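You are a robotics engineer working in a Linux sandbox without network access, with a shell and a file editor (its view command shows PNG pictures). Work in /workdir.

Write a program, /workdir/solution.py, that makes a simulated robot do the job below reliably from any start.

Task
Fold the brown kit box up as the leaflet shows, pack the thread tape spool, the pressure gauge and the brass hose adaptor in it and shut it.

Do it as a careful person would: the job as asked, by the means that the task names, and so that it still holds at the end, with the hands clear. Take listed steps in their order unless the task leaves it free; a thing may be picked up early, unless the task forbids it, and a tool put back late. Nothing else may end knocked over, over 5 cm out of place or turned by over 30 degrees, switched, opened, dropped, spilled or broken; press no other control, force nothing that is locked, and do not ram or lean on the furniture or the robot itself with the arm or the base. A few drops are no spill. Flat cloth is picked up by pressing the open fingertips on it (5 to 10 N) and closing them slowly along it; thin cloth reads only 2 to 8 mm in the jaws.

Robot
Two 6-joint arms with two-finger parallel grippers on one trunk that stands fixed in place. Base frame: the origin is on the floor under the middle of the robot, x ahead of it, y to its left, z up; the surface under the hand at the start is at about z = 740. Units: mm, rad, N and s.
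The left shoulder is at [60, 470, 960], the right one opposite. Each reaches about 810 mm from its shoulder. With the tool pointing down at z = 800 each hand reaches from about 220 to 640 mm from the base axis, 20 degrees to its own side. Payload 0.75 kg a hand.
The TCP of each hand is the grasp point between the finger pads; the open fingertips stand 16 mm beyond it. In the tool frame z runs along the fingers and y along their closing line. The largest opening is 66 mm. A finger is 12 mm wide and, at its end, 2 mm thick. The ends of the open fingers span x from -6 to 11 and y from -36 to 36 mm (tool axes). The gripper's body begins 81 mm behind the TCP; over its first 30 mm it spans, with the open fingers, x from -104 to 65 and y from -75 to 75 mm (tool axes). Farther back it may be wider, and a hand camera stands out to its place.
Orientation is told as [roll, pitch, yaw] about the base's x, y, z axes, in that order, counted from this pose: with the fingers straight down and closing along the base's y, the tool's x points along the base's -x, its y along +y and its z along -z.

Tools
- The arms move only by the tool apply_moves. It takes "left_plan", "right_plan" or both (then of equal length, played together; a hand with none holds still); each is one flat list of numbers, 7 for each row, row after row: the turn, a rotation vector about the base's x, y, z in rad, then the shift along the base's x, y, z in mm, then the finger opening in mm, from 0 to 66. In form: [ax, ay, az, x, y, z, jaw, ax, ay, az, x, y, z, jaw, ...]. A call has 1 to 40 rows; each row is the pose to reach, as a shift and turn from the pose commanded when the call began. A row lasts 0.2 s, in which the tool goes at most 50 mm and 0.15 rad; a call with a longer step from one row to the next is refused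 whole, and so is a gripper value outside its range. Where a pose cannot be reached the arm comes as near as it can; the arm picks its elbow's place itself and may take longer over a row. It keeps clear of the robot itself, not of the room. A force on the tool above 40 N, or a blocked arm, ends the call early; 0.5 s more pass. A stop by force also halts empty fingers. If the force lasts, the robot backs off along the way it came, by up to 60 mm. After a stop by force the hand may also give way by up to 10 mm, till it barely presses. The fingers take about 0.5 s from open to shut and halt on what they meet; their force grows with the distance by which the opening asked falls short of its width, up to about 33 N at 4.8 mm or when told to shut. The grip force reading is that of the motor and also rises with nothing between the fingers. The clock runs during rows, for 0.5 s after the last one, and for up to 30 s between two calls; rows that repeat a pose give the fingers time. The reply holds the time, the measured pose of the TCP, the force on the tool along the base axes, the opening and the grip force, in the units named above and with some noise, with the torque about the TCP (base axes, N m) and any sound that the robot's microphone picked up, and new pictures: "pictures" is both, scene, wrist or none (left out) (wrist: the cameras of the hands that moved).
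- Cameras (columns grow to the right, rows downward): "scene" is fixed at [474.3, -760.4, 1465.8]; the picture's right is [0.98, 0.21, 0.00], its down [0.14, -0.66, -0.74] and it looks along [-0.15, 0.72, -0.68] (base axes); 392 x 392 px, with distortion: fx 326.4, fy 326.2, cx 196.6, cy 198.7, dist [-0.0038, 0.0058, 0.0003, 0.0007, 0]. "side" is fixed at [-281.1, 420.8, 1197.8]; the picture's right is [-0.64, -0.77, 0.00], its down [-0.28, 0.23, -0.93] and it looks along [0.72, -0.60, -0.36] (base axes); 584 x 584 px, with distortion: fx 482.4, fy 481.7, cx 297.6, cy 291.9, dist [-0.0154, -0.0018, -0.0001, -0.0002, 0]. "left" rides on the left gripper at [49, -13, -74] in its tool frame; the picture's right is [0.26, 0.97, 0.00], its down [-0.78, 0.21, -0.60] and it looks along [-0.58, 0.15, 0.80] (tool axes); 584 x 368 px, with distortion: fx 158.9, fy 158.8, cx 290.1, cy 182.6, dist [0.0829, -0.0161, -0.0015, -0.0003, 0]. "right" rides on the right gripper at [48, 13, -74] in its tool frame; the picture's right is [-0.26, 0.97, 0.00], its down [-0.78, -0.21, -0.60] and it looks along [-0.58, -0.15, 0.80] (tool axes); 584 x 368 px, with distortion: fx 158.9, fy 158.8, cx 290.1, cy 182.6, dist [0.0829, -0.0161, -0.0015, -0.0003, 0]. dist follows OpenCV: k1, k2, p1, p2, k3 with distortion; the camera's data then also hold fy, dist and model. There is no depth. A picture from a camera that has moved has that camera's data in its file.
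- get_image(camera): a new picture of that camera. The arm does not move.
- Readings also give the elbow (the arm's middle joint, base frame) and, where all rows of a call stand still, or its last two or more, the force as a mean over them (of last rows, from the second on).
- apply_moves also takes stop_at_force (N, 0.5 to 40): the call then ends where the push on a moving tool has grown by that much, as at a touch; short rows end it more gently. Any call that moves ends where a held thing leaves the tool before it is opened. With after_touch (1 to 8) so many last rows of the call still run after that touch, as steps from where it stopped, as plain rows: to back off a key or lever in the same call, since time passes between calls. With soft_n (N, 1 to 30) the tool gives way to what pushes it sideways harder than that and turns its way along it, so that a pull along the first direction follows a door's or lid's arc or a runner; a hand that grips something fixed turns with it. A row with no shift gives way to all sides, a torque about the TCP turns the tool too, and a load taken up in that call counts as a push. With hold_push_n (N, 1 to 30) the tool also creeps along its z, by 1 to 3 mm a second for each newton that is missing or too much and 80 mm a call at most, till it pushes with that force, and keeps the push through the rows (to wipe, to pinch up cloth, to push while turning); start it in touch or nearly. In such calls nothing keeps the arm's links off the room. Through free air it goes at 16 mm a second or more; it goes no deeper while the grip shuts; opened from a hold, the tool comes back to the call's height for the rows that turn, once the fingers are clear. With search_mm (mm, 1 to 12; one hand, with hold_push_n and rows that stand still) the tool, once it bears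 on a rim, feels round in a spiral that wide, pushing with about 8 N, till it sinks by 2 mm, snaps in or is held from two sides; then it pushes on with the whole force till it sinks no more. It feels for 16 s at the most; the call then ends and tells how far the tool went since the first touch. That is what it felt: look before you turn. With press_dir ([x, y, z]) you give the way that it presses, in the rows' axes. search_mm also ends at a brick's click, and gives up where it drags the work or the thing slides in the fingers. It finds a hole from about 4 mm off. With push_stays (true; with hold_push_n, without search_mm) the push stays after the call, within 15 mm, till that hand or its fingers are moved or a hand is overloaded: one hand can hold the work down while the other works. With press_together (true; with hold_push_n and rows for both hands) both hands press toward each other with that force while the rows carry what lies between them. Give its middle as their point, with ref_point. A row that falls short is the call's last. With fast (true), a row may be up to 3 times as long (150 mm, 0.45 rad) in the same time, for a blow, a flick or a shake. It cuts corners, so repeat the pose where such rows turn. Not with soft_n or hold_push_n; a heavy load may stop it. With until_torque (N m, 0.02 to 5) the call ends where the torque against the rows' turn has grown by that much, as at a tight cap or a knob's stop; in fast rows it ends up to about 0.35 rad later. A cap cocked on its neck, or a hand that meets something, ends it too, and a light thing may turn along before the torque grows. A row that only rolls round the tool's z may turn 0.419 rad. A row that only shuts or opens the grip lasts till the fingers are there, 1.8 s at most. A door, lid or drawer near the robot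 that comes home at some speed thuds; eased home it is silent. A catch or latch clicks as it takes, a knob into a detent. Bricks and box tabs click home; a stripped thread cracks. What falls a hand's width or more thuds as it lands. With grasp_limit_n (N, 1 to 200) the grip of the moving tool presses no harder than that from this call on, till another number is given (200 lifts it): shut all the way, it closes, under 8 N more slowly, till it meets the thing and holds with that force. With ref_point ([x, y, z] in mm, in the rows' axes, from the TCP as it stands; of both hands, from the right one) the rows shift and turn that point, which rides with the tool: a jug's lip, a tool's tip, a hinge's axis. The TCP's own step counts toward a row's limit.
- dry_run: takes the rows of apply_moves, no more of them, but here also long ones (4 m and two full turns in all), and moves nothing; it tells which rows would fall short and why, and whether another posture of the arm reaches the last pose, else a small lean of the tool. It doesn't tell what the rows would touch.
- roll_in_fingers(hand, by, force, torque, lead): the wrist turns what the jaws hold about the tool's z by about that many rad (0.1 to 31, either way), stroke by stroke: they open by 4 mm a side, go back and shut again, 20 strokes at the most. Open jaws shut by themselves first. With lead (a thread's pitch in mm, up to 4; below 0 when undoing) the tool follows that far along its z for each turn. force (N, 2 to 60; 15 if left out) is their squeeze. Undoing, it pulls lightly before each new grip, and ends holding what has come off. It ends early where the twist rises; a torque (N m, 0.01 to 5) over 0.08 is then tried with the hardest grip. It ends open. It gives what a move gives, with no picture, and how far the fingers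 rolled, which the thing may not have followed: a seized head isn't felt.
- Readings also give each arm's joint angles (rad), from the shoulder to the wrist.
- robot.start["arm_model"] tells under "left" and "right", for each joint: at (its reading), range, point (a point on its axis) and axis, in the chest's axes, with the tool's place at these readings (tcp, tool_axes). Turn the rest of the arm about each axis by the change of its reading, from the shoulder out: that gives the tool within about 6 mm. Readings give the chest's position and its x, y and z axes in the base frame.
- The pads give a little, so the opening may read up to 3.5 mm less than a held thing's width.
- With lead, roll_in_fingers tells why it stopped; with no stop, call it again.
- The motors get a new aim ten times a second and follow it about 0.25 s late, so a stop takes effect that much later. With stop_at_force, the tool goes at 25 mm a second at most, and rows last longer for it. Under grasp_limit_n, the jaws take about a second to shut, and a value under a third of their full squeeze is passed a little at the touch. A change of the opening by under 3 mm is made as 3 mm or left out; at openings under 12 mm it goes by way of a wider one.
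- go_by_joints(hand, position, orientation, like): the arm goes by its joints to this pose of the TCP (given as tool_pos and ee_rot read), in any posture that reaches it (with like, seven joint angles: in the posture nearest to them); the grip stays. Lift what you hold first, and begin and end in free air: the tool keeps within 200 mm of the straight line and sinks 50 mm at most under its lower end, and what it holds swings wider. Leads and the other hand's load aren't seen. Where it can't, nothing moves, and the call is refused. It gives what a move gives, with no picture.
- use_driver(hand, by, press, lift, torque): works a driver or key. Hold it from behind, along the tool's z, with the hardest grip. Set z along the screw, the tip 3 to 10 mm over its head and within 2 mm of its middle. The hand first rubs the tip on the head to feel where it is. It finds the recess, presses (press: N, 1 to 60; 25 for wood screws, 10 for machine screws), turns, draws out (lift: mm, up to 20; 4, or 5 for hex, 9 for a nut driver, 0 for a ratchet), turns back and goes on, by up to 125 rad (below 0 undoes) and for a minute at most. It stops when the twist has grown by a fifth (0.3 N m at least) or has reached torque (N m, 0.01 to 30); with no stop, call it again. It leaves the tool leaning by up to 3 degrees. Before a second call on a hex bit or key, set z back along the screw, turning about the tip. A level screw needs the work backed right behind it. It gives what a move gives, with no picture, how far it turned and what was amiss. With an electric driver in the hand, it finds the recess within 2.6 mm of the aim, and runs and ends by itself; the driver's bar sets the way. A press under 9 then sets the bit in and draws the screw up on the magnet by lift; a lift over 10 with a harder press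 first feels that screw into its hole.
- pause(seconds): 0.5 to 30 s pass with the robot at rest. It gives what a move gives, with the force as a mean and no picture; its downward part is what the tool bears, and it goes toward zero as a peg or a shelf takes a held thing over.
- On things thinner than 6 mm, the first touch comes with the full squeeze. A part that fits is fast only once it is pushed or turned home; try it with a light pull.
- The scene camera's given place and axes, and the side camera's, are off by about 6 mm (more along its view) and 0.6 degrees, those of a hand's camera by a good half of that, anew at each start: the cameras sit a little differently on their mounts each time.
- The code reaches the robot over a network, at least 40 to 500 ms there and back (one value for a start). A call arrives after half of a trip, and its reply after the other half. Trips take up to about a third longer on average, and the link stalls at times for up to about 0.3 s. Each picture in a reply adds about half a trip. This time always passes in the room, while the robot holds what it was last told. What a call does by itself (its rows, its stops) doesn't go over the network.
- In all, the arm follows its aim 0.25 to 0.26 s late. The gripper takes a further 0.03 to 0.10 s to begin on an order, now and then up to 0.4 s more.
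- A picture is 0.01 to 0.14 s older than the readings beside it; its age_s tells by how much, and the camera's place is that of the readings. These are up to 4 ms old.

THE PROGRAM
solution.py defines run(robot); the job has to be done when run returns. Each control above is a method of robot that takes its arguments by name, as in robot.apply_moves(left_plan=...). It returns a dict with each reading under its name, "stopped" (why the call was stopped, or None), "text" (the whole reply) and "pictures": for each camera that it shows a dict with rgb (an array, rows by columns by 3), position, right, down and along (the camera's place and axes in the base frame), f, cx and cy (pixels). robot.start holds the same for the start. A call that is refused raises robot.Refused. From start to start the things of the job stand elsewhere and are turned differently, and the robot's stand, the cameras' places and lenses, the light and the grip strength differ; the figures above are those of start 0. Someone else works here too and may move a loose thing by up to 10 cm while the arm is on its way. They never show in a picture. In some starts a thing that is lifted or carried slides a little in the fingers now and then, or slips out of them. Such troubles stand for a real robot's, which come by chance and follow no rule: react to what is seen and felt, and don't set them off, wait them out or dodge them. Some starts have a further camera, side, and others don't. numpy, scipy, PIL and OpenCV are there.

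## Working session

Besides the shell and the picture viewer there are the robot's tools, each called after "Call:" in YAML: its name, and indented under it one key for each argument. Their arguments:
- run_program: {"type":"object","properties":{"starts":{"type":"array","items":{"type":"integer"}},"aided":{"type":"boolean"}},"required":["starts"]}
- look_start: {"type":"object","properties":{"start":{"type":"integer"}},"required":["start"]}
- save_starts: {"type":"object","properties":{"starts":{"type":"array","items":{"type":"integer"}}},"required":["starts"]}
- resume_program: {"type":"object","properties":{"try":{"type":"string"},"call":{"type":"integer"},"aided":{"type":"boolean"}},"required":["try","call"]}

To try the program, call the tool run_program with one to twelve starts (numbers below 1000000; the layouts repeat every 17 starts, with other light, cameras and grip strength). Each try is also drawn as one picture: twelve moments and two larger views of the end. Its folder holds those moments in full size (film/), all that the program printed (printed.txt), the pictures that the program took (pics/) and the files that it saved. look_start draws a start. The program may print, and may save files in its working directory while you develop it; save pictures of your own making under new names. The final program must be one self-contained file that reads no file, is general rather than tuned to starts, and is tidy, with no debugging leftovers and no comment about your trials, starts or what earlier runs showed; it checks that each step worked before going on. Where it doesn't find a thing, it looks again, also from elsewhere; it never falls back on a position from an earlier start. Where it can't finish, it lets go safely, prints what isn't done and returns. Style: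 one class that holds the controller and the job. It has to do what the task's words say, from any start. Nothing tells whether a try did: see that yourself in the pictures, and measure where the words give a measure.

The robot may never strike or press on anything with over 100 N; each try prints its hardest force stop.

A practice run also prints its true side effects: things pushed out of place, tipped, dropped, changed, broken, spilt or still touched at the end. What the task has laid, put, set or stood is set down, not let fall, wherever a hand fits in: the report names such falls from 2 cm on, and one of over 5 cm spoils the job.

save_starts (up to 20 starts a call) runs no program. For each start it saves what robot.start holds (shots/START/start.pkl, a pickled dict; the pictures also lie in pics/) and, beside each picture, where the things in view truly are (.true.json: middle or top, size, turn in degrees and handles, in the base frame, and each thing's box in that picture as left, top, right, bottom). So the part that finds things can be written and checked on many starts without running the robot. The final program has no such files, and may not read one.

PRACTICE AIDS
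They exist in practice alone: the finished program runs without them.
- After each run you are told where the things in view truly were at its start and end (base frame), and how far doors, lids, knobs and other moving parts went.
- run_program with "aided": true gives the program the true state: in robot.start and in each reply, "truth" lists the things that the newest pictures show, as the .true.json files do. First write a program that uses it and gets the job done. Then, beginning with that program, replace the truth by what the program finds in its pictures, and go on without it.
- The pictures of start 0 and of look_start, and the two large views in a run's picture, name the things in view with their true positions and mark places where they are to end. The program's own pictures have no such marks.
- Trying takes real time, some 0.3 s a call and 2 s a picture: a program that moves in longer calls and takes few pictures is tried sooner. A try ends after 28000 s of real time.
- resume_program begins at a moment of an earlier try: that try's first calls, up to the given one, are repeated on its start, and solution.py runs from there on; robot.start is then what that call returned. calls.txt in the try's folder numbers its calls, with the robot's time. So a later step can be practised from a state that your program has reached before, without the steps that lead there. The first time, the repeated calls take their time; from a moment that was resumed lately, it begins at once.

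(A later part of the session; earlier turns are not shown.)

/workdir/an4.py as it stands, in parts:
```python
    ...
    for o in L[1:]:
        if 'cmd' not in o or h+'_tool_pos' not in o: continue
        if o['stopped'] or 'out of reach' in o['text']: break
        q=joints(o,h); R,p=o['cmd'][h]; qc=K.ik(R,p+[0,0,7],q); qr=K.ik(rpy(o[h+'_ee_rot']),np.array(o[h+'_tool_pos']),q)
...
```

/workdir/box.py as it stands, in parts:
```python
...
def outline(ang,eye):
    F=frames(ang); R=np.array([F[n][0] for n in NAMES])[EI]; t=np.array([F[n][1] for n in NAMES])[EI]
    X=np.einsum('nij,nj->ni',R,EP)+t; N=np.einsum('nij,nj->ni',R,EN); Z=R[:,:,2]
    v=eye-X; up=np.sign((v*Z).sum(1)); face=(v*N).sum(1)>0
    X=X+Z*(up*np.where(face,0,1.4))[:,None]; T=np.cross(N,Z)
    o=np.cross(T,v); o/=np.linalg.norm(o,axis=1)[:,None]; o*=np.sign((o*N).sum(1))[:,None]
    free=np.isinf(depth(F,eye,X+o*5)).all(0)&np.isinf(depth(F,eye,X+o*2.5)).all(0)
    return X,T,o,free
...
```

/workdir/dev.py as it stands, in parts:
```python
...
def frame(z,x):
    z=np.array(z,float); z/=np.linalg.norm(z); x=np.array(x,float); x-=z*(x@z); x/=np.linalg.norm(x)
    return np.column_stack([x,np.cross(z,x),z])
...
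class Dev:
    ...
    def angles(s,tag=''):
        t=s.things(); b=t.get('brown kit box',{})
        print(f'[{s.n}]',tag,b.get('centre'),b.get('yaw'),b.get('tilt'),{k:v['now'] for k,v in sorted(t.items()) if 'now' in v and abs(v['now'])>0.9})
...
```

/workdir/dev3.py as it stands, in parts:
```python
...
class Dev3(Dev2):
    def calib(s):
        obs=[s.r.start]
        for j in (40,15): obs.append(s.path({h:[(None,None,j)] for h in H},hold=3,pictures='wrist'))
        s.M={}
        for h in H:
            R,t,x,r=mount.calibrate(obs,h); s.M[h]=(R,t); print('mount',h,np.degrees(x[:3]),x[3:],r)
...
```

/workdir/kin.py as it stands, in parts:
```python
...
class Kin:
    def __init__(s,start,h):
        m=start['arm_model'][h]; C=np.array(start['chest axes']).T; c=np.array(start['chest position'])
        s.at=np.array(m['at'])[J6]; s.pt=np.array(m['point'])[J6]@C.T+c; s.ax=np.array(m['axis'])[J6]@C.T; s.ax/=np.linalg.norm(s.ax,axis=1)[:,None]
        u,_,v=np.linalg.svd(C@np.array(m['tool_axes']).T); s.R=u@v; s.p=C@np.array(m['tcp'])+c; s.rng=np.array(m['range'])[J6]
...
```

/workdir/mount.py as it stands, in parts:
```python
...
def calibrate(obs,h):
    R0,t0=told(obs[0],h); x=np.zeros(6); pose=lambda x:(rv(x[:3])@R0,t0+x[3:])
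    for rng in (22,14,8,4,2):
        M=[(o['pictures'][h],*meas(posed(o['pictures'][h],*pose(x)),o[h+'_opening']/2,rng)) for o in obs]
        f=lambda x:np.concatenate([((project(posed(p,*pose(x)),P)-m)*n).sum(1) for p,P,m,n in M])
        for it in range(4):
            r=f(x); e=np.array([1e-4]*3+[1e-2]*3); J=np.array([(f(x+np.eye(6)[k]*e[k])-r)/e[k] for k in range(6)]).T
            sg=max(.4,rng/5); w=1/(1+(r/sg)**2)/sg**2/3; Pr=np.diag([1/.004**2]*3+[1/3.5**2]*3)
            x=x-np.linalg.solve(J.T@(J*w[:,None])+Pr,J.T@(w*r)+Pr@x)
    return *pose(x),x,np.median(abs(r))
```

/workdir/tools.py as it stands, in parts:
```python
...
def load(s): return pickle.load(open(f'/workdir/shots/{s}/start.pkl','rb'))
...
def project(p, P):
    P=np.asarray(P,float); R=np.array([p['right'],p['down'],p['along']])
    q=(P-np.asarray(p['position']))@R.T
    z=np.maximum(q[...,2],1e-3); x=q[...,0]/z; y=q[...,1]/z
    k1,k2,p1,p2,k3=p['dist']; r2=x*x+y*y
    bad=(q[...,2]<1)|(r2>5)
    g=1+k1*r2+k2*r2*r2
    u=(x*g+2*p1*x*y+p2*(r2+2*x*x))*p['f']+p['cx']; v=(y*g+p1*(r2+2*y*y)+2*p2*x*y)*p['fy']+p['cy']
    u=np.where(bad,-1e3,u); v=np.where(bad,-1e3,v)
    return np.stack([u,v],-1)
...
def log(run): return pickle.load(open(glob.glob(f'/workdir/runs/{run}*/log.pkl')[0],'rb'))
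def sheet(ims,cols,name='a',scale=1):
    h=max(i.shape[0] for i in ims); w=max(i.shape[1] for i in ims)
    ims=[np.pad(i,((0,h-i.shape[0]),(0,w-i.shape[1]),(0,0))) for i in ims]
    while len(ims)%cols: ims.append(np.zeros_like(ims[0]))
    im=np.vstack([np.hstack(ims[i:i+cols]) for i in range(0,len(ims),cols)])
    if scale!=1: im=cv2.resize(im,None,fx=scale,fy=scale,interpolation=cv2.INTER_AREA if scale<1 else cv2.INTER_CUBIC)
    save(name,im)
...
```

```bash
cd /workdir
cat > part_head.py <<'EOF'
"""Fold the kit box, pack the spool, the gauge and the adaptor in it and shut it.

Lengths are in mm, angles of the card in degrees, everything else in radians.
The box frame lies in the middle of the base: x along its long side, y toward the lid.
"""
import cv2
import numpy as np
from scipy.spatial.transform import Rotation

HANDS = ('left', 'right')
OTHER = {'left': 'right', 'right': 'left'}
X, Y, Z = np.eye(3)
TABLE = 740.0
HALF = 1.4                                   # half the thickness of the card

# The arms: links, limits, joint friction (as lag) and joint stiffness (N mm / rad).
UPPER, FORE, HAND = np.array([59.5, 0, 300.0]), 300.0, 199.7
Q_LOW = np.array([-3.05, -1.81, 0.04, -3.05, 0.15, -3.05])
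Q_HIGH = np.array([3.05, 1.22, 3.10, 3.05, 2.19, 3.05])
PLAY = np.array([3.9, 11.8, 8.0, 2.7, 2.6, 5.5]) / 1000
STIFF = np.array([75, 265, 200, 55, 200, 15]) * 1000.0
DOWN = np.diag([-1.0, 1.0, -1.0])            # the tool pointing straight down
TIP = np.array([4.3, 0, 15.7])               # from the TCP to the middle of the fingertips

# The gripper as balls (x, y, z, radius) about TIP; those of a finger move with the jaw.
FINGER_BALLS = np.array([[0, 1, -5, 6], [-1, 4, -16, 9], [-2, 8, -32, 14], [-3, 13, -52, 18], [-4, 17, -76, 23]])
BODY_BALLS = np.array([[-4, -56, -110, 26], [-4, -20, -110, 28], [-4, 20, -110, 28], [-4, 56, -110, 26],
                       [44, -10, -94, 21], [44, 10, -94, 21], [-78, 0, -135, 36], [-45, 0, -140, 32],
                       [-4, 0, -150, 36], [-4, 0, -185, 38], [-4, 0, -218, 46]])
# Corners of one finger about TIP, y from its pad: at its end and 30 mm up.
FINGER_END = np.array([[4.9, 0, 0.4], [4.9, 2, 0.4], [-4.9, 2, -0.4], [-4.9, 0, -0.4]])
FINGER_UP = np.array([[10.7, 0, -30], [10.7, 14.5, -30], [-15.6, 14.5, -30], [-15.6, 0, -30]])


def mirrored(half):
    return half + [(-x, y) for x, y in half[::-1]]


# The blank: name -> parent, a point of the crease, the way the panel lies from it, outline.
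PANELS = {
    'base': (None, (0, 0), (0, 1), mirrored([(81.5, -66.6), (81.5, 66.6)])),
    'front': ('base', (0, -66.6), (0, -1), mirrored([(81.5, -117.5), (81.5, -66.6)])),
    'top': ('front', (0, -117.5), (0, -1), mirrored([(79.5, -124.4), (79.5, -117.5)])),
    'inner': ('top', (0, -124.4), (0, -1), mirrored([(77, -171.9), (79.3, -124.4)])),
    'back': ('base', (0, 66.6), (0, 1), mirrored([(80.3, 66.6), (80.3, 117.7)])),
    'lid': ('back', (0, 117.7), (0, 1), mirrored([(77.5, 117.7), (77.5, 240.6)])),
    'flap': ('lid', (0, 240.6), (0, 1), mirrored([(72.3, 240.6), (60.5, 282.6)])),
}
for end, sign in (('+', 1), ('-', -1)):
    for name, parent, crease, way, corners in (
            ('side', 'base', (81.5, 0), (1, 0), [(81.5, -63.3), (132.9, -63.3), (132.9, 63.3), (81.5, 63.3)]),
            ('front ear', 'side' + end, (0, -63.3), (0, -1),
             [(83.1, -121.4), (121, -121.4), (130.9, -101.4), (130.9, -63.3), (83.1, -63.3)]),
            ('back ear', 'side' + end, (0, 63.3), (0, 1),
             [(83.1, 63.3), (130.9, 63.3), (130.9, 101.4), (121, 121.4), (83.1, 121.4)]),
            ('wing', 'lid', (77.3, 0), (1, 0),
             [(77.3, 122.5), (94.7, 130.8), (109.8, 150.7), (120.1, 171.2), (120.1, 216.8), (77.3, 233.5)])):
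        PANELS[name + end] = (parent, (sign * crease[0], crease[1]), (sign * way[0], way[1]),
                              [(sign * x, y) for x, y in corners][::sign])
NAMES = list(PANELS)
HINGES = NAMES[1:]
EOF
python3 - <<'EOF'
exec(open('/workdir/part_head.py').read())
for n,(p,c,w,o) in PANELS.items():
    o=np.array(o); print(n, round(np.sum(o[:,0]*np.roll(o[:,1],-1)-o[:,1]*np.roll(o[:,0],-1))/2), end='; ')
EOF
```

```text
base 21712; front 8297; top 1097; inner 7424; back 8207; lid 19050; flap 5578; side+ 6507; front ear+ 2678; back ear+ 2678; wing+ 3650; side- 6507; front ear- 2678; back ear- 2678; wing- 3650; 
```

```bash
cd /workdir && cat >> part_head.py <<'EOF'

# What is estimated from the pictures: the errors of arms and cameras, and the box.
SLOT, SPREAD = {}, []
for key, spread in (
        *[(hand, [.03, .025, .025, .05, .05, .05] + [6] * 3 + [2] * 3 + [.008] * 3) for hand in HANDS],
        *[(hand + ' here', [2] * 3 + [.009] * 3) for hand in HANDS],
        *[(camera, [6] * 3 + [.011] * 3) for camera in ('scene', 'side')],
        ('box', [20, 20, .1]), ('folds', [.01] * len(HINGES))):
    SLOT[key] = slice(len(SPREAD), len(SPREAD) + len(spread))
    SPREAD += spread
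SPREAD = np.array(SPREAD, float)


def turn(vector):
    return Rotation.from_rotvec(vector).as_matrix()


def turn_of(matrix):
    return Rotation.from_matrix(matrix).as_rotvec()


def about(axis, angle):
    """Rotation matrices about the y (1) or z (2) axis, for any array of angles."""
    angle = np.asarray(angle, float)
    a, b = (axis + 1) % 3, (axis + 2) % 3
    out = np.zeros(angle.shape + (3, 3))
    out[..., axis, axis] = 1
    out[..., a, a] = out[..., b, b] = np.cos(angle)
    out[..., b, a] = np.sin(angle)
    out[..., a, b] = -np.sin(angle)
    return out


def unit(v):
    return v / (np.linalg.norm(v, axis=-1, keepdims=True) + 1e-12)


def apply(matrix, v):
    return (matrix @ np.asarray(v, float)[..., None])[..., 0]


def wrap(angle):
    return (angle + np.pi) % (2 * np.pi) - np.pi


def leaning(toward, tilt, roll=0):
    """The tool tilted so that it points down and toward an azimuth, rolled first (degrees)."""
    a = np.radians(toward)
    return turn(np.radians(tilt) * np.array([np.sin(a), -np.cos(a), 0])) @ about(2, np.radians(roll)) @ DOWN


def project(view, points):
    """Pixels of points in a view; points behind the lens land far outside the picture."""
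    p = (points - view['eye']) @ view['axes']
    depth = np.maximum(p[..., 2], 1e-3)
    x, y = p[..., 0] / depth, p[..., 1] / depth
    k1, k2, p1, p2, _ = view['dist']
    r2 = np.minimum(x * x + y * y, 6)
    gain = 1 + k1 * r2 + k2 * r2 * r2
    u = (x * gain + 2 * p1 * x * y + p2 * (r2 + 2 * x * x)) * view['f'] + view['cx']
    v = (y * gain + p1 * (r2 + 2 * y * y) + 2 * p2 * x * y) * view['fy'] + view['cy']
    return np.where(((p[..., 2] < 1) | (r2 > 5))[..., None], -1e3, np.stack([u, v], -1))


def sample(image, pixels):
    pixels = np.asarray(pixels, np.float32)
    return cv2.remap(image, pixels[..., 0], pixels[..., 1], cv2.INTER_LINEAR)


def peak(values, index):
    """The offset from an index to the top of the parabola through its neighbours, row by row."""
    rows = np.arange(len(index))
    a, b, c = (values[rows, index + k] for k in (-1, 0, 1))
    return np.clip((a - c) / np.minimum(2 * (a - 2 * b + c), -1e-6), -1, 1)


class Trouble(Exception):
    """A step of the job could not be done."""


EOF
cat > part_motion.py <<'EOF'
class KitBoxJob:
    """The controller of both arms, what they see, and the job."""

    def __init__(self, robot):
        self.robot = robot
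        self.reading = dict(robot.start)
        self.fixed = [c for c in ('scene', 'side') if c in robot.start['pictures']]
        chest = np.array(robot.start['chest position'])
        self.shoulder = {h: chest + robot.start['arm_model'][h]['point'][1] for h in HANDS}
        self.state, self.doubt = np.zeros(len(SPREAD)), np.diag(SPREAD ** 2)
        self.mount, self.looked_from = {}, {}
        self.aim = {h: self.joints(h) for h in HANDS}
        self.command = {h: (DOWN, self.read_pose(h)[1]) for h in HANDS}
        self.jaw = {h: float(np.clip(self.reading[h + '_opening'], 0, 66)) for h in HANDS}
        self.load = {h: np.zeros(3) for h in HANDS}
        self.drift = {h: np.zeros(6) for h in HANDS}
        self.lag = {h: np.r_[0, 0, -9, np.zeros(3), 0, -.005, -.004, 0, 0, 0, -.015, 0, PLAY] for h in HANDS}
        self.lag_doubt = {h: np.diag(np.r_[[3.0] * 3, [.002] * 3, [.008] * 6, .015, .015, PLAY * .25] ** 2)
                          for h in HANDS}
        self.obstacles = np.zeros((0, 3))
        self.parts = {}

    # ---- the arms -------------------------------------------------------------------------

    def arm_pose(self, hand, q):
        """Tool axes, TCP, elbow and wrist at joint angles q, as the robot reckons them."""
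        waist = about(2, q[..., 0])
        elbow = self.shoulder[hand] + waist @ about(1, q[..., 1]) @ UPPER
        forearm = waist @ about(1, q[..., 1] + q[..., 2])
        wrist = elbow + forearm[..., 2] * FORE
        axes = forearm @ about(2, q[..., 3]) @ about(1, q[..., 4]) @ about(2, q[..., 5])
        return axes, wrist + axes[..., 2] * HAND, elbow, wrist

    def arm_joints(self, hand, axes, tcp):
        """The inverse of arm_pose, elbow up; a pose too far away puts the elbow past its limit."""
        w = tcp - axes[..., 2] * HAND - self.shoulder[hand]
        far, upper, bend = np.linalg.norm(w, axis=-1), np.linalg.norm(UPPER), np.arctan2(UPPER[0], UPPER[2])
        q0 = np.arctan2(w[..., 1], w[..., 0])
        inner = np.arccos(np.clip((far ** 2 - upper ** 2 - FORE ** 2) / (2 * upper * FORE), -1, 1))
        q1 = (np.arctan2(np.hypot(w[..., 0], w[..., 1]), w[..., 2]) - bend
              - np.arctan2(FORE * np.sin(inner), upper + FORE * np.cos(inner)))
        q2 = inner + bend - np.maximum(far - upper - FORE + 1, 0)
        m = np.swapaxes(about(2, q0) @ about(1, q1 + q2), -1, -2) @ axes
        return np.stack([q0, q1, q2, np.arctan2(m[..., 1, 2], m[..., 0, 2]), np.arccos(np.clip(m[..., 2, 2], -1, 1)),
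                         np.arctan2(m[..., 2, 1], -m[..., 2, 0])], -1)

    def jacobian(self, hand, q):
        axes, tcp, elbow, wrist = self.arm_pose(hand, q)
        waist = about(2, q[0])
        forearm = waist @ about(1, q[1] + q[2])
        spin = np.array([Z, waist[:, 1], waist[:, 1], forearm[:, 2], (forearm @ about(2, q[3]))[:, 1], axes[:, 2]])
        points = np.array([self.shoulder[hand]] * 2 + [elbow] + [wrist] * 3)
        return np.vstack([np.cross(spin, tcp - points).T, spin.T])

    def read_pose(self, hand):
        axes = Rotation.from_euler('xyz', self.reading[hand + '_ee_rot']).as_matrix() @ DOWN
        return axes, np.array(self.reading[hand + '_tool_pos'], float)

    def joints(self, hand):
        return self.arm_joints(hand, *self.read_pose(hand))

    def pose(self, hand, q=None, state=None):
        """Where the hand truly is (tool axes, fingertips) when its joints read q."""
        state = self.state if state is None else state
        error, here = state[SLOT[hand]], state[SLOT[hand + ' here']]
        axes, tcp = self.arm_pose(hand, (self.joints(hand) if q is None else q) + error[:6])[:2]
        return axes @ turn(error[12:] + here[3:]), tcp + axes @ (TIP + error[9:12]) + error[6:9] + here[:3]

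    def joints_for(self, hand, axes, tip):
        """The inverse of pose."""
        error, here = self.state[SLOT[hand]], self.state[SLOT[hand + ' here']]
        axes = axes @ turn(error[12:] + here[3:]).T
        return self.arm_joints(hand, axes, tip - axes @ (TIP + error[9:12]) - error[6:9] - here[:3]) - error[:6]

    def lag_terms(self, hand, q, drift):
        """How the command has to lead the tool, per coefficient: offset, sag and friction."""
        J = self.jacobian(hand, q)
        _, _, elbow, wrist = self.arm_pose(hand, q)
        lever = [np.hypot(*(wrist - self.shoulder[hand])[:2]) / 500, np.hypot(*(wrist - elbow)[:2]) / 300]
        return np.hstack([np.eye(6), J, J[:, 1:3] * lever, J * drift]), J

    def rows_along(self, hand, stops, step=25.0):
        """Rows (joints, jaw, force) on straight lines through stops: (axes, tip, jaw, force), None to keep."""
        now = (*self.pose(hand, self.aim[hand]), self.jaw[hand], self.load[hand])
        rows = []
        for stop in stops:
            to = tuple(a if b is None else b for a, b in zip(now, (*stop, None, None, None)))
            swing = turn_of(to[0] @ now[0].T)
            count = max(1, np.linalg.norm(to[1] - now[1]) / step, np.linalg.norm(swing) / min(.11, step / 90),
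                        np.linalg.norm(to[3] - now[3]) / 3)
            for t in np.linspace(0, 1, int(np.ceil(count)) + 1)[1:]:
                tip, jaw, force = (a + (b - a) * t for a, b in zip(now[1:], to[1:]))
                rows.append((self.joints_for(hand, turn(swing * t) @ now[0], tip), jaw, force))
            now = to
        return rows

    def play(self, rows, rest=1, free=True, pictures=None):
        """Run rows for one hand or both; free says that they end touching nothing."""
        count = max(len(r) for r in rows.values()) + rest
        plans = {}
        for hand, own in rows.items():
            last, drift, (axes, tcp), plans[hand] = self.aim[hand], self.drift[hand], self.command[hand], []
            for q, jaw, force in own + own[-1:] * (count - len(own)):
                if (q < Q_LOW).any() or (q > Q_HIGH).any():
                    raise Trouble(f'the {hand} arm cannot reach a pose')
                drift, last = np.clip(drift + (q - last) / .002, -1, 1), q
                terms, J = self.lag_terms(hand, q, drift)
                lead = terms @ self.lag[hand] + J @ (J[:3].T @ force / STIFF)
                want = self.arm_pose(hand, q)
                swing, shift = turn_of(turn(lead[3:]) @ want[0] @ axes.T), want[1] + lead[:3] - tcp
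                axes = turn(swing * min(1, .148 / (np.linalg.norm(swing) + 1e-9))) @ axes
                tcp = tcp + shift * min(1, 49 / (np.linalg.norm(shift) + 1e-9))
                plans[hand].append((axes, tcp, jaw, q, drift, force))
        for first in range(0, count, 40):
            call = {'pictures': pictures} if pictures and first + 40 >= count else {}
            for hand, plan in plans.items():
                axes0, tcp0 = self.command[hand]
                call[hand + '_plan'] = [float(v) for axes, tcp, jaw, *_ in plan[first:first + 40]
                                        for v in (*turn_of(axes @ axes0.T), *(tcp - tcp0), np.clip(jaw, 0, 66))]
            reply = self.robot.apply_moves(**call)
            self.reading.update(reply)
            for hand, plan in plans.items():
                axes, tcp, self.jaw[hand], self.aim[hand], self.drift[hand], self.load[hand] = plan[:first + 40][-1]
                self.command[hand] = (axes, tcp)
            if reply['stopped'] or 'out of reach' in reply['text']:
                for hand in plans:
                    self.lose_track(hand)
                return False
        for hand in plans:
            if free:
                self.learn_lag(hand)
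        return True

    def lose_track(self, hand):
        """After a call that ended early the command is known only roughly."""
        self.aim[hand], self.command[hand] = self.joints(hand), self.read_pose(hand)
        self.drift[hand], self.load[hand] = np.zeros(6), np.zeros(3)
        self.lag[hand][:6] = 0
        self.lag_doubt[hand][:6, :6] += np.diag([8.0] * 3 + [.02] * 3) ** 2

    def learn_lag(self, hand):
        terms, J = self.lag_terms(hand, self.aim[hand], self.drift[hand])
        miss = J @ (self.aim[hand] - self.joints(hand))
        doubt = self.lag_doubt[hand]
        doubt[:6, :6] += np.diag([.4] * 3 + [.0005] * 3) ** 2
        expected = terms @ doubt @ terms.T + np.diag([.9] * 3 + [.004] * 3) ** 2
        surprise = miss @ np.linalg.solve(expected, miss)
        gain = doubt @ terms.T @ np.linalg.inv(expected * max(1, surprise / 25))
        self.lag[hand] += gain @ miss
        doubt -= gain @ terms @ doubt

    def move(self, hand, stops, step=25.0, **how):
        return self.play({hand: self.rows_along(hand, stops, step)}, **how)

    def set_jaw(self, hand, jaw, **how):
        return self.play({hand: [(self.aim[hand], jaw, self.load[hand])]}, free=False, **how)

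EOF
cat > part_vision.py <<'EOF'
    # ---- the box as a model ---------------------------------------------------------------

    def box(self, state=None):
        """Axes and origin of the box frame."""
        x, y, yaw = (self.state if state is None else state)[SLOT['box']]
        return about(2, yaw), np.array([x, y, TABLE + HALF])

    def folds(self, state=None):
        return dict(zip(HINGES, (self.state if state is None else state)[SLOT['folds']]))

    def expect(self, name, angle, spread):
        """Set what a crease is believed to stand at."""
        i = SLOT['folds'].start + HINGES.index(name)
        self.state[i] = angle
        self.doubt[i, :] = self.doubt[:, i] = 0
        self.doubt[i, i] = spread ** 2

    def loosen(self, shift, swing):
        """The box has been touched and may have slid."""
        self.doubt[SLOT['box'], SLOT['box']] += np.diag([shift, shift, swing]) ** 2

    def frames(self, folds=None, state=None):
        """For each panel: how its flat coordinates map to the room, and its crease (point, axis)."""
        folds = {**self.folds(state), **(folds or {})}
        out = {'base': (*self.box(state), np.zeros(3), np.zeros(3))}
        for name in HINGES:
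            parent, point, way, _ = PANELS[name]
            axes, origin = out[parent][:2]
            point, axis = np.array([*point, 0.0]), np.array([way[1], -way[0], 0.0])
            fold = turn(axis * np.radians(folds[name]))
            out[name] = (axes @ fold, origin + axes @ (point - fold @ point), origin + axes @ point, axes @ axis)
        return out

    @staticmethod
    def rim(frames, pitch=3.5):
        """Points along the panels' outlines, with outward and face normals and the panel's number."""
        points, outward, faces, owner = [], [], [], []
        for i, name in enumerate(NAMES):
            axes, origin = frames[name][:2]
            corners = np.array([(*c, 0) for c in PANELS[name][3]], float)
            for a, b in zip(corners, np.roll(corners, -1, 0)):
                length = np.linalg.norm(b - a)
                count = max(1, int((length - 3) / pitch))
                along = 2 + (length - 4) * (np.arange(count) + .5) / count
                points.append((a + along[:, None] * (b - a) / length) @ axes.T + origin)
                outward.append(np.tile(axes @ np.cross(b - a, Z) / length, (count, 1)))
                faces.append(np.tile(axes[:, 2], (count, 1)))
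                owner.append(np.full(count, i))
        return tuple(np.concatenate(v) for v in (points, outward, faces, owner))

    @staticmethod
    def hits(frames, eye, points):
        """Per panel, at what share of the way from the eye to each point the ray meets it."""
        out = np.full((len(NAMES), len(points)), np.inf)
        for i, name in enumerate(NAMES):
            axes, origin = frames[name][:2]
            start, ray = (eye - origin) @ axes, (points - eye) @ axes
            share = -start[2] / np.where(abs(ray[:, 2]) < 1e-9, 1e-9, ray[:, 2])
            spot = start[:2] + ray[:, :2] * share[:, None]
            corners = np.array(PANELS[name][3], float)
            normals = (np.roll(corners, -1, 0) - corners)[:, ::-1] * [1, -1]
            inside = (spot @ normals.T < (corners * normals).sum(1)).all(1) & (share > 0)
            out[i, inside] = share[inside]
        return out

    # ---- seeing ---------------------------------------------------------------------------

    def shot(self, camera, reply=None):
        """A picture, with the joints that it was taken at."""
        reply = reply or self.robot.get_image(camera=camera)
        picture = dict(reply['pictures'][camera], camera=camera)
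        picture['image'] = picture['rgb'].astype(np.float32)
        u, _, v = np.linalg.svd(np.array([picture['right'], picture['down'], picture['along']]).T)
        picture['axes'], picture['eye'] = u @ v, np.array(picture['position'], float)
        picture['q'] = {h: self.joints(h) for h in HANDS}
        picture['jaws'] = {h: self.reading[h + '_opening'] for h in HANDS}
        return picture

    def view(self, shot, state=None):
        """The shot with its camera's place as now estimated."""
        state, camera = self.state if state is None else state, shot['camera']
        if camera in HANDS:
            axes, tip = self.pose(camera, shot['q'][camera], state)
            return dict(shot, axes=axes @ self.mount[camera][0], eye=tip + axes @ self.mount[camera][1])
        error = state[SLOT[camera]]
        return dict(shot, axes=turn(error[3:]) @ shot['axes'], eye=shot['eye'] + error[:3])

    def calibrate_mounts(self):
        """Find where each hand camera sits from the outline of its own fingers."""
        shots = {h: [self.shot(h, self.robot.start)] for h in HANDS}
        for jaw in (40, 15):
            self.play({h: [(self.aim[h], jaw, self.load[h])] for h in HANDS}, rest=3, free=False, pictures='wrist')
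            for hand in HANDS:
                shots[hand].append(self.shot(hand, self.reading))
        for hand in HANDS:
            axes, tcp = self.read_pose(hand)
            told = axes.T @ shots[hand][-1]['axes'], (shots[hand][-1]['eye'] - tcp) @ axes - TIP
            self.mount[hand] = self.fit_mount(shots[hand], *told)

    def fit_mount(self, shots, axes, eye):
        def placed(shot, x):
            return dict(shot, axes=turn(x[:3]) @ axes, eye=eye + x[3:])

        def misses(x):
            return np.concatenate([((project(placed(s, x), p) - m) * n).sum(1) for s, p, m, n in found])

        x, steps = np.zeros(6), np.diag([1e-4] * 3 + [1e-2] * 3)
        prior = np.diag([.004] * 3 + [3.5] * 3) ** 2
        for reach in (22, 14, 8, 4, 2):
            found = [(s, *self.finger_edges(placed(s, x), reach)) for s in shots]
            for _ in range(4):
                miss = misses(x)
                J = np.array([(misses(x + step) - miss) / step.sum() for step in steps]).T
                sigma = max(.4, reach / 5)
                weight = 1 / (sigma ** 2 + miss ** 2) / 3
                x = x - np.linalg.solve(J.T @ (J * weight[:, None]) + np.linalg.inv(prior),
                                        J.T @ (weight * miss) + np.linalg.solve(prior, x))
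        return turn(x[:3]) @ axes, eye + x[3:]

    @staticmethod
    def finger_edges(view, reach):
        a, b, a_up, b_up = np.array([[9.2, .5, 16.2], [-.6, .1, 15.2], [15, 14.5, -14], [-11.3, 3, -14]]) - TIP
        lines = [(p, q, t) for p, q, ts in ((a, b, np.linspace(.2, .8, 6)), (a, a_up, np.linspace(.08, 1, 14)),
                                            (b, b_up, np.linspace(.08, 1, 14))) for t in ts]
        pad, flip = Y * view['jaws'][view['camera']] / 2, np.array([1, -1, 1])
        points, along, middle = (np.r_[v, v * flip] for v in (
            np.array([p + (q - p) * t + pad for p, q, t in lines]), np.array([unit(q - p) for p, q, _ in lines]),
            np.tile((a + b + a_up + b_up) / 4 + pad, (len(lines), 1))))
        pixels = project(view, points)
        normal = unit((project(view, points + along) - pixels)[:, ::-1] * [-1, 1])
        normal *= np.sign(((pixels - project(view, middle)) * normal).sum(1))[:, None]
        offsets = np.arange(-reach - 1.5, reach + 1.51, .5)
        grey = sample(view['image'].mean(2), pixels[:, None] + normal[:, None] * offsets[:, None])
        slope = (grey[:, 4:] - grey[:, :-4])[:, 1:-1]
        score = slope * (grey[:, :-6] < 65)
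        best = np.clip(score.argmax(1), 1, score.shape[1] - 2)
        good = score[np.arange(len(best)), best] > 20
        found = pixels + normal * (offsets[3:-3][best] + peak(slope, best) / 2)[:, None]
        return points[good], found[good], normal[good]

    def card_edges(self, view, frames, reach):
        """Model points on the box's silhouette and where the picture shows card meeting table near them."""
        points, outward, faces, owner = self.rim(frames)
        sight = view['eye'] - points
        points = points + faces * (np.sign((sight * faces).sum(1)) * HALF * ((sight * outward).sum(1) < 0))[:, None]
        along = np.cross(outward, faces)
        across = unit(np.cross(along, sight))
        across *= np.sign((across * outward).sum(1))[:, None]
        keep = np.all([np.isinf(self.hits(frames, view['eye'], points + across * d)).all(0) for d in (2.5, 5)], 0)
        points, along, across, owner = points[keep], along[keep], across[keep], owner[keep]
        pixels = project(view, points)
        normal = unit((project(view, points + along) - pixels)[:, ::-1] * [-1, 1])
        normal *= np.sign(((project(view, points + across) - pixels) * normal).sum(1))[:, None]
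        offsets = np.arange(-reach - 3, reach + 3.01, .5)
        strip = sample(view['image'], pixels[:, None] + normal[:, None] * offsets[:, None])
        inner, outer, slope = strip[:, :-12], strip[:, 12:], strip[:, 4:-8, 0] - strip[:, 8:-4, 0]
        score = slope * ((outer[..., 1] > outer[..., 0] * 1.15) & (outer[..., 1] > 35) & (inner[..., 0] > 70)
                         & (inner[..., 0] > inner[..., 1]) & (inner[..., 0] > inner[..., 2] * 1.2))
        best = np.clip(score.argmax(1), 1, score.shape[1] - 2)
        good = score[np.arange(len(best)), best] > 15
        found = pixels + normal * (offsets[6:-6][best] + peak(slope, best) / 2)[:, None]
        return points[good], found[good], normal[good], owner[good]

    def edge_equations(self, shot, state, frames, reach):
        """The misses of the model's edges in a shot (pixels) and how they change with the state."""
        view = self.view(shot, state)
        points, found, normal, owner = self.card_edges(view, frames, reach)
        pixels = project(view, points)
        pull = np.stack([((project(view, points + e * .01) - pixels) * normal).sum(1) * 100 for e in (X, Y, Z)], 1)
        J = np.zeros((len(points), len(state)))
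        for key in (shot['camera'], shot['camera'] + ' here'):
            for i in range(len(state))[SLOT.get(key, slice(0))]:
                nudged = self.view(shot, state + np.eye(len(state))[i] * 1e-4)
                swing, shift = turn_of(nudged['axes'] @ view['axes'].T), nudged['eye'] - view['eye']
                J[:, i] = -(pull * (shift + np.cross(swing, points - view['eye']))).sum(1) * 1e4
        J[:, SLOT['box']] = np.c_[pull[:, :2], np.cross(points - frames['base'][1], pull)[:, 2]]
        for i, name in enumerate(NAMES):
            own = owner == i
            while name != 'base':
                point, axis = frames[name][2:]
                J[own, SLOT['folds'].start + HINGES.index(name)] = np.radians(
                    np.cross(points[own] - point, pull[own]) @ axis)
                name = PANELS[name][0]
        return ((pixels - found) * normal).sum(1), J

    def fit(self, shots, reaches=(14, 8, 4, 2.5, 2)):
        """Update the whole estimate from shots of one moment; gives the number of edge points that agree."""
        for shot in shots:
            hand = shot['camera']
            if hand in HANDS:
                q, here = shot['q'][hand], SLOT[hand + ' here']
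                keep = np.exp(-np.linalg.norm((q - self.looked_from.get(hand, q)) * [2, 2, 2, 1, 1, 1]) / 1.2)
                self.state[here] *= keep
                self.doubt[here, :] *= keep
                self.doubt[:, here] *= keep
                self.doubt[here, here] += np.diag(SPREAD[here] ** 2 * (1.02 - keep ** 2))
                self.looked_from[hand] = q
        prior, state = np.linalg.inv(self.doubt), self.state.copy()
        for reach in reaches:
            frames = self.frames(state=state)
            miss, J = (np.concatenate(v) for v in zip(*[
                self.edge_equations(s, state, frames, reach if s['camera'] in HANDS else max(2, reach / 2.5))
                for s in shots]))
            change = np.zeros(len(state))
            for _ in range(5):
                weight = 1 / (max(.4, reach / 5) ** 2 + (miss + J @ change) ** 2) / 6
                total = J.T @ (J * weight[:, None]) + prior
                change = -np.linalg.solve(total, J.T @ (weight * miss) + prior @ (state - self.state))
            state += change
        agree = int((abs(miss + J @ change) < 1).sum())
        if agree >= 30:
            self.state, self.doubt = state, np.linalg.inv(total)
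        return agree

EOF
cat > build.sh <<'EOF'
cd /workdir; cat part_head.py part_motion.py part_vision.py part_plan.py part_job.py > core.py
EOF
touch part_plan.py part_job.py; sh build.sh
cat > t1.py <<'EOF'
from core import *
import tools,time,sys
np.set_printoptions(precision=1,suppress=True,linewidth=200)
class R: pass
for run in ('008_start2','008_start8','008_start9'):
    L=tools.log(run); r=R(); r.start=L[0]; j=KitBoxJob(r)
    b=[t for t in L[0]['truth'] if t['name']=='brown kit box'][0]; j.state[SLOT['box']]=[*b['centre'][:2],np.radians(b['yaw'])]
    for h in HANDS:
        S=[]
        for o in L:
            j.reading.update(o)
            if h in o.get('pictures',{}): S.append(j.shot(h,o)); a,t=j.read_pose(h); told=a.T@S[-1]['axes'],(S[-1]['eye']-t)@a-TIP
        j.mount[h]=j.fit_mount(S[1:4],*told); E=[]; t0=time.time()
        for i,s in enumerate(S[3:]):
            s0=j.state.copy(); s0[SLOT[h+' here']]*=.3; A0,p0=j.pose(h,s['q'][h],s0); n=j.fit([s],(30,18,10,5,2.5,2)); A,p=j.pose(h,s['q'][h])
            B0,t_0=j.box(s0); B,t_=j.box(); E.append(np.r_[(p-t_)@B-(p0-t_0)@B0,np.degrees(turn_of(B.T@A@A0.T@B0))])
        E=np.array(E); print(run,h,'n',n,'t',round((time.time()-t0)/len(E),2),np.linalg.norm(E[:8,:3],axis=1),'rms',np.sqrt((E[6:]**2).mean(0)),'\n    ',j.state[SLOT[h]]*([1000]*6+[1]*6+[1000]*3),j.state[SLOT['box']])
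EOF
python3 t1.py
```

```text
008_start2 left n 107 t 0.12 [4.8 3.8 2.5 2.3 2.4 2.5 0.9 2.3] rms [1.  1.3 0.9 0.2 0.3 0.2] 
     [-3.1  9.8 -6.2 25.6  3.3 19.4 -0.1 -0.1 -0.3 -1.3  0.4 -0.9 -0.9 -2.2  0.5] [426.4  62.6   0.4]
008_start2 right n 188 t 0.11 [7.1 1.7 1.7 1.2 1.3 0.9 0.5 1.8] rms [0.8 1.  0.7 0.1 0.2 0.2] 
     [-25.2  -6.5   2.   85.   -7.2  61.2   0.6  -0.5  -1.9  -0.5   0.2  -0.3  -4.2  -3.9   1.6] [428.   65.2   0.4]
008_start8 left n 120 t 0.1 [6.6 3.9 5.6 2.7 1.1 2.7 1.5 0.9] rms [0.8 1.2 0.8 0.2 0.3 0.1] 
     [  9.4   9.6 -24.7 -50.1  56.2  45.9   0.6   0.6  -2.4  -1.2  -0.   -0.1  -3.7  -3.3   1.1] [349.2  35.5   0.5]
008_start8 right n 196 t 0.13 [11.6  2.6  1.6  2.1  1.8  2.1  0.9  2. ] rms [0.9 0.9 0.9 0.1 0.2 0.2] 
     [ -8.3  -7.9  11.4  22.6  11.5 -11.5  -0.2  -1.3  -1.7  -0.7   0.3   0.4   1.7  -4.8  -0.3] [352.2  38.8   0.5]
008_start9 left n 93 t 0.12 [2.8 3.  2.9 2.7 1.8 2.4 2.9 1.5] rms [1.1 0.8 0.8 0.2 0.3 0.1] 
     [ -4.7   0.    1.5  37.4   3.4 -25.8  -0.1  -0.3  -2.1  -1.4  -0.7   0.2  -0.8   0.3  -0.7] [433.6  19.5  -0.1]
008_start9 right n 252 t 0.12 [4.4 5.2 1.  0.7 1.4 2.4 0.8 1.4] rms [1.  1.  0.7 0.2 0.2 0.2] 
     [ -4.1   7.8  -1.   -5.   22.4 -31.7   1.    2.1   2.2  -0.6   1.1   0.1   2.6  -3.4  -0.9] [429.1  14.5  -0.1]
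```

```bash
cd /workdir && python3 - <<'EOF'
s=open('part_head.py').read()
s=s.replace("[.03, .025, .025, .05, .05, .05] + [6] * 3 + [2] * 3 + [.008] * 3","[.02, .015, .02, .05, .04, .045] + [2] * 3 + [1.5] * 3 + [.005] * 3").replace("[2] * 3 + [.009] * 3) for hand","[1.1] * 3 + [.005] * 3) for hand")
s=s.replace('''class Trouble(''','''# The ways to hold the tool that the planner picks from, in the box frame: (toward, tilt, roll).
STANCES = np.array([(toward, tilt, roll) for tilt in (0, 10, 20, 30, 40, 50)
                    for toward in (range(0, 360, 30) if tilt else [0]) for roll in range(0, 360, 30)], float)
STANCE_AXES = np.array([leaning(*stance) for stance in STANCES])


class Trouble(''')
open('part_head.py','w').write(s)
EOF
cat > part_plan.py <<'EOF'
    # ---- keeping clear --------------------------------------------------------------------

    def balls(self, hand, axes, tip, jaw):
        """The hand and forearm as balls (the fingers first), and the joints, for any array of poses."""
        finger = FINGER_BALLS + np.array([0, jaw / 2, 0, 0])
        own = np.r_[finger, finger * [1, -1, 1, 1], BODY_BALLS]
        q = self.joints_for(hand, axes, tip)
        elbow, wrist = (p[..., None, :] for p in self.arm_pose(hand, q)[2:])
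        centres = np.concatenate([tip[..., None, :] + own[:, :3] @ np.swapaxes(axes, -1, -2),
                                  wrist + (elbow - wrist) * np.array([[.2], [.4], [.65]])], -2)
        return centres, np.r_[own[:, 3], 42, 42, 36], q

    def body(self, hand):
        """The balls of a hand where it now is, as rows of x, y, z, radius."""
        centres, radii, _ = self.balls(hand, *self.pose(hand), self.jaw[hand])
        return np.c_[centres, radii]

    def scenery(self, folds=None):
        """Balls on what stands up from the table: the box's panels, the parts and all else."""
        points = self.rim(self.frames(folds), 14)[0]
        points = points[points[:, 2] > TABLE + 8]
        return np.r_[np.c_[points, np.full(len(points), 2)], np.c_[self.obstacles, np.full(len(self.obstacles), 10)]]

    @staticmethod
    def gap(centres, radii, others):
        if not len(others):
            return np.full(centres.shape[:-2], 1e3)
        centres = (centres - others[0, :3]).astype(np.float32)
        spots = (others[:, :3] - others[0, :3]).astype(np.float32)
        square = (centres ** 2).sum(-1)[..., None] + (spots ** 2).sum(1) - 2 * centres @ spots.T
        return ((np.sqrt(np.maximum(square, 0)) - others[:, 3].astype(np.float32)).min(-1) - radii).min(-1)

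    def room(self, centres, radii, arms, scenery, fingers=False):
        """The least gap to the table, the robot's plate, another arm and the scenery."""
        first = 0 if fingers else 2 * len(FINGER_BALLS)
        plate = np.hypot(np.maximum(centres[..., 0] - PLATE[0], 0), np.maximum(centres[..., 2] - PLATE[1], 0)) - radii
        return np.min([(centres[..., first:, 2] - radii[first:]).min(-1) - TABLE, plate.min(-1),
                       self.gap(centres, radii, arms) - 6,
                       self.gap(centres[..., first:, :], radii[first:], scenery) + 6], 0)

    def strain(self, hand, axes, tips, jaw, arms, scenery):
        """What it costs to follow tips (n, k, 3) with the tool held as in axes (n, k or 1, 3, 3); inf if it can't."""
        axes = np.broadcast_to(axes, tips.shape + (3,))
        q = self.joints_for(hand, axes, tips)
        margin = np.minimum(q - Q_LOW, Q_HIGH - q).min(1) / [1, .35, 1, 1, .9, 1.3]
        able = (margin.min(1) > .13) & (abs(np.diff(q, axis=1, prepend=q[:, :1])).max((1, 2)) < 1.5)
        cost = np.full(len(tips), np.inf)
        for chunk in np.array_split(np.flatnonzero(able), able.sum() // 40 + 1):
            room = self.room(*self.balls(hand, axes[chunk], tips[chunk], jaw)[:2], arms, scenery).min(1)
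            cost[chunk] = np.where(room < 3, np.inf, (np.maximum(30 - room, 0) / 15) ** 2
                                   + (np.maximum(.5 - margin[chunk], 0) ** 2).sum(1) * 20)
        return cost + .15 * abs(q[:, 0] - self.aim[hand]).max(1)

    def travel(self, hand, axes, tip, jaw=None, **how):
        """Go through free air, over and around what is in the way."""
        jaw = self.jaw[hand] if jaw is None else jaw
        arms, scenery = self.body(OTHER[hand]), self.scenery()
        start = self.pose(hand, self.aim[hand])
        routes = [[]]
        for height in (70, 130, 190):
            raised = [(a, np.r_[p[:2], max(p[2], TABLE + height)]) for a, p in (start, (axes, tip))]
            routes += [raised, [raised[0], self.parking(hand), raised[1]]]
        best = None
        for route in routes:
            stops = [self.aim[hand]] + [self.joints_for(hand, *p) for p in route + [(axes, tip)]]
            path = []
            for a, b in zip(stops, stops[1:]):
                tools, tcps = self.arm_pose(hand, np.linspace(a, b, 9))[:2]
                swings = np.linalg.norm(turn_of(tools[1:] @ np.swapaxes(tools[:-1], 1, 2)), axis=1)
                count = 8 * max(np.linalg.norm(np.diff(tcps, axis=0), axis=1).max() / 36, swings.max() / .125)
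                path += list(np.linspace(a, b, int(np.ceil(count)) + 1)[1:])
            path = np.array(path or stops[-1:])
            if (path < Q_LOW).any() or (path > Q_HIGH).any():
                continue
            poses = [np.array(v) for v in zip(*[self.pose(hand, q) for q in [stops[0], *path]])]
            room = self.room(*self.balls(hand, *poses, max(jaw, self.jaw[hand]))[:2], arms, scenery, True)
            short = min(20, room[0] - 2, room[-1] - 2) - room.min()
            if best is None or short < best[0]:
                best = short, path
            if short <= 0:
                break
        if best is None or best[0] > 14:
            raise Trouble(f'no free way for the {hand} hand')
        if not self.play({hand: [(q, jaw, np.zeros(3)) for q in best[1]]}, **how):
            raise Trouble(f'the {hand} hand was stopped on its way')

    def parking(self, hand):
        side = 1 if hand == 'left' else -1
        return leaning(-45 * side, 10, -45 * side), np.array([330.0, 300 * side, TABLE + 200])

EOF
python3 - <<'EOF'
s=open('/workdir/part_head.py').read()
s=s.replace("HALF = 1.4 ","PLATE = (180.0, 866.0)                       # the robot's own plate reaches to this x and z\nHALF = 1.4 ")
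open('/workdir/part_head.py','w').write(s)
EOF
sh build.sh; cat > t2.py <<'EOF'
from core import *
import tools
class R: pass
ims=[]
for k in (0,2):
    r=R(); r.start=tools.load(k); j=KitBoxJob(r); v=j.view(j.shot('side',r.start)); im=cv2.resize((255*(v['rgb']/255.)**.6).astype(np.uint8),None,fx=2,fy=2)
    for h in HANDS:
        for b in j.body(h):
            u=project(v,b[:3])*2+.5; cv2.circle(im,(int(u[0]),int(u[1])),int(2*b[3]*v['f']/((b[:3]-v['eye'])@v['axes'][:,2])),(255,0,0),1)
    ims.append(im[:620,150:950])
tools.sheet(ims,2)
EOF
python3 t2.py
```

```text
(no output)
```

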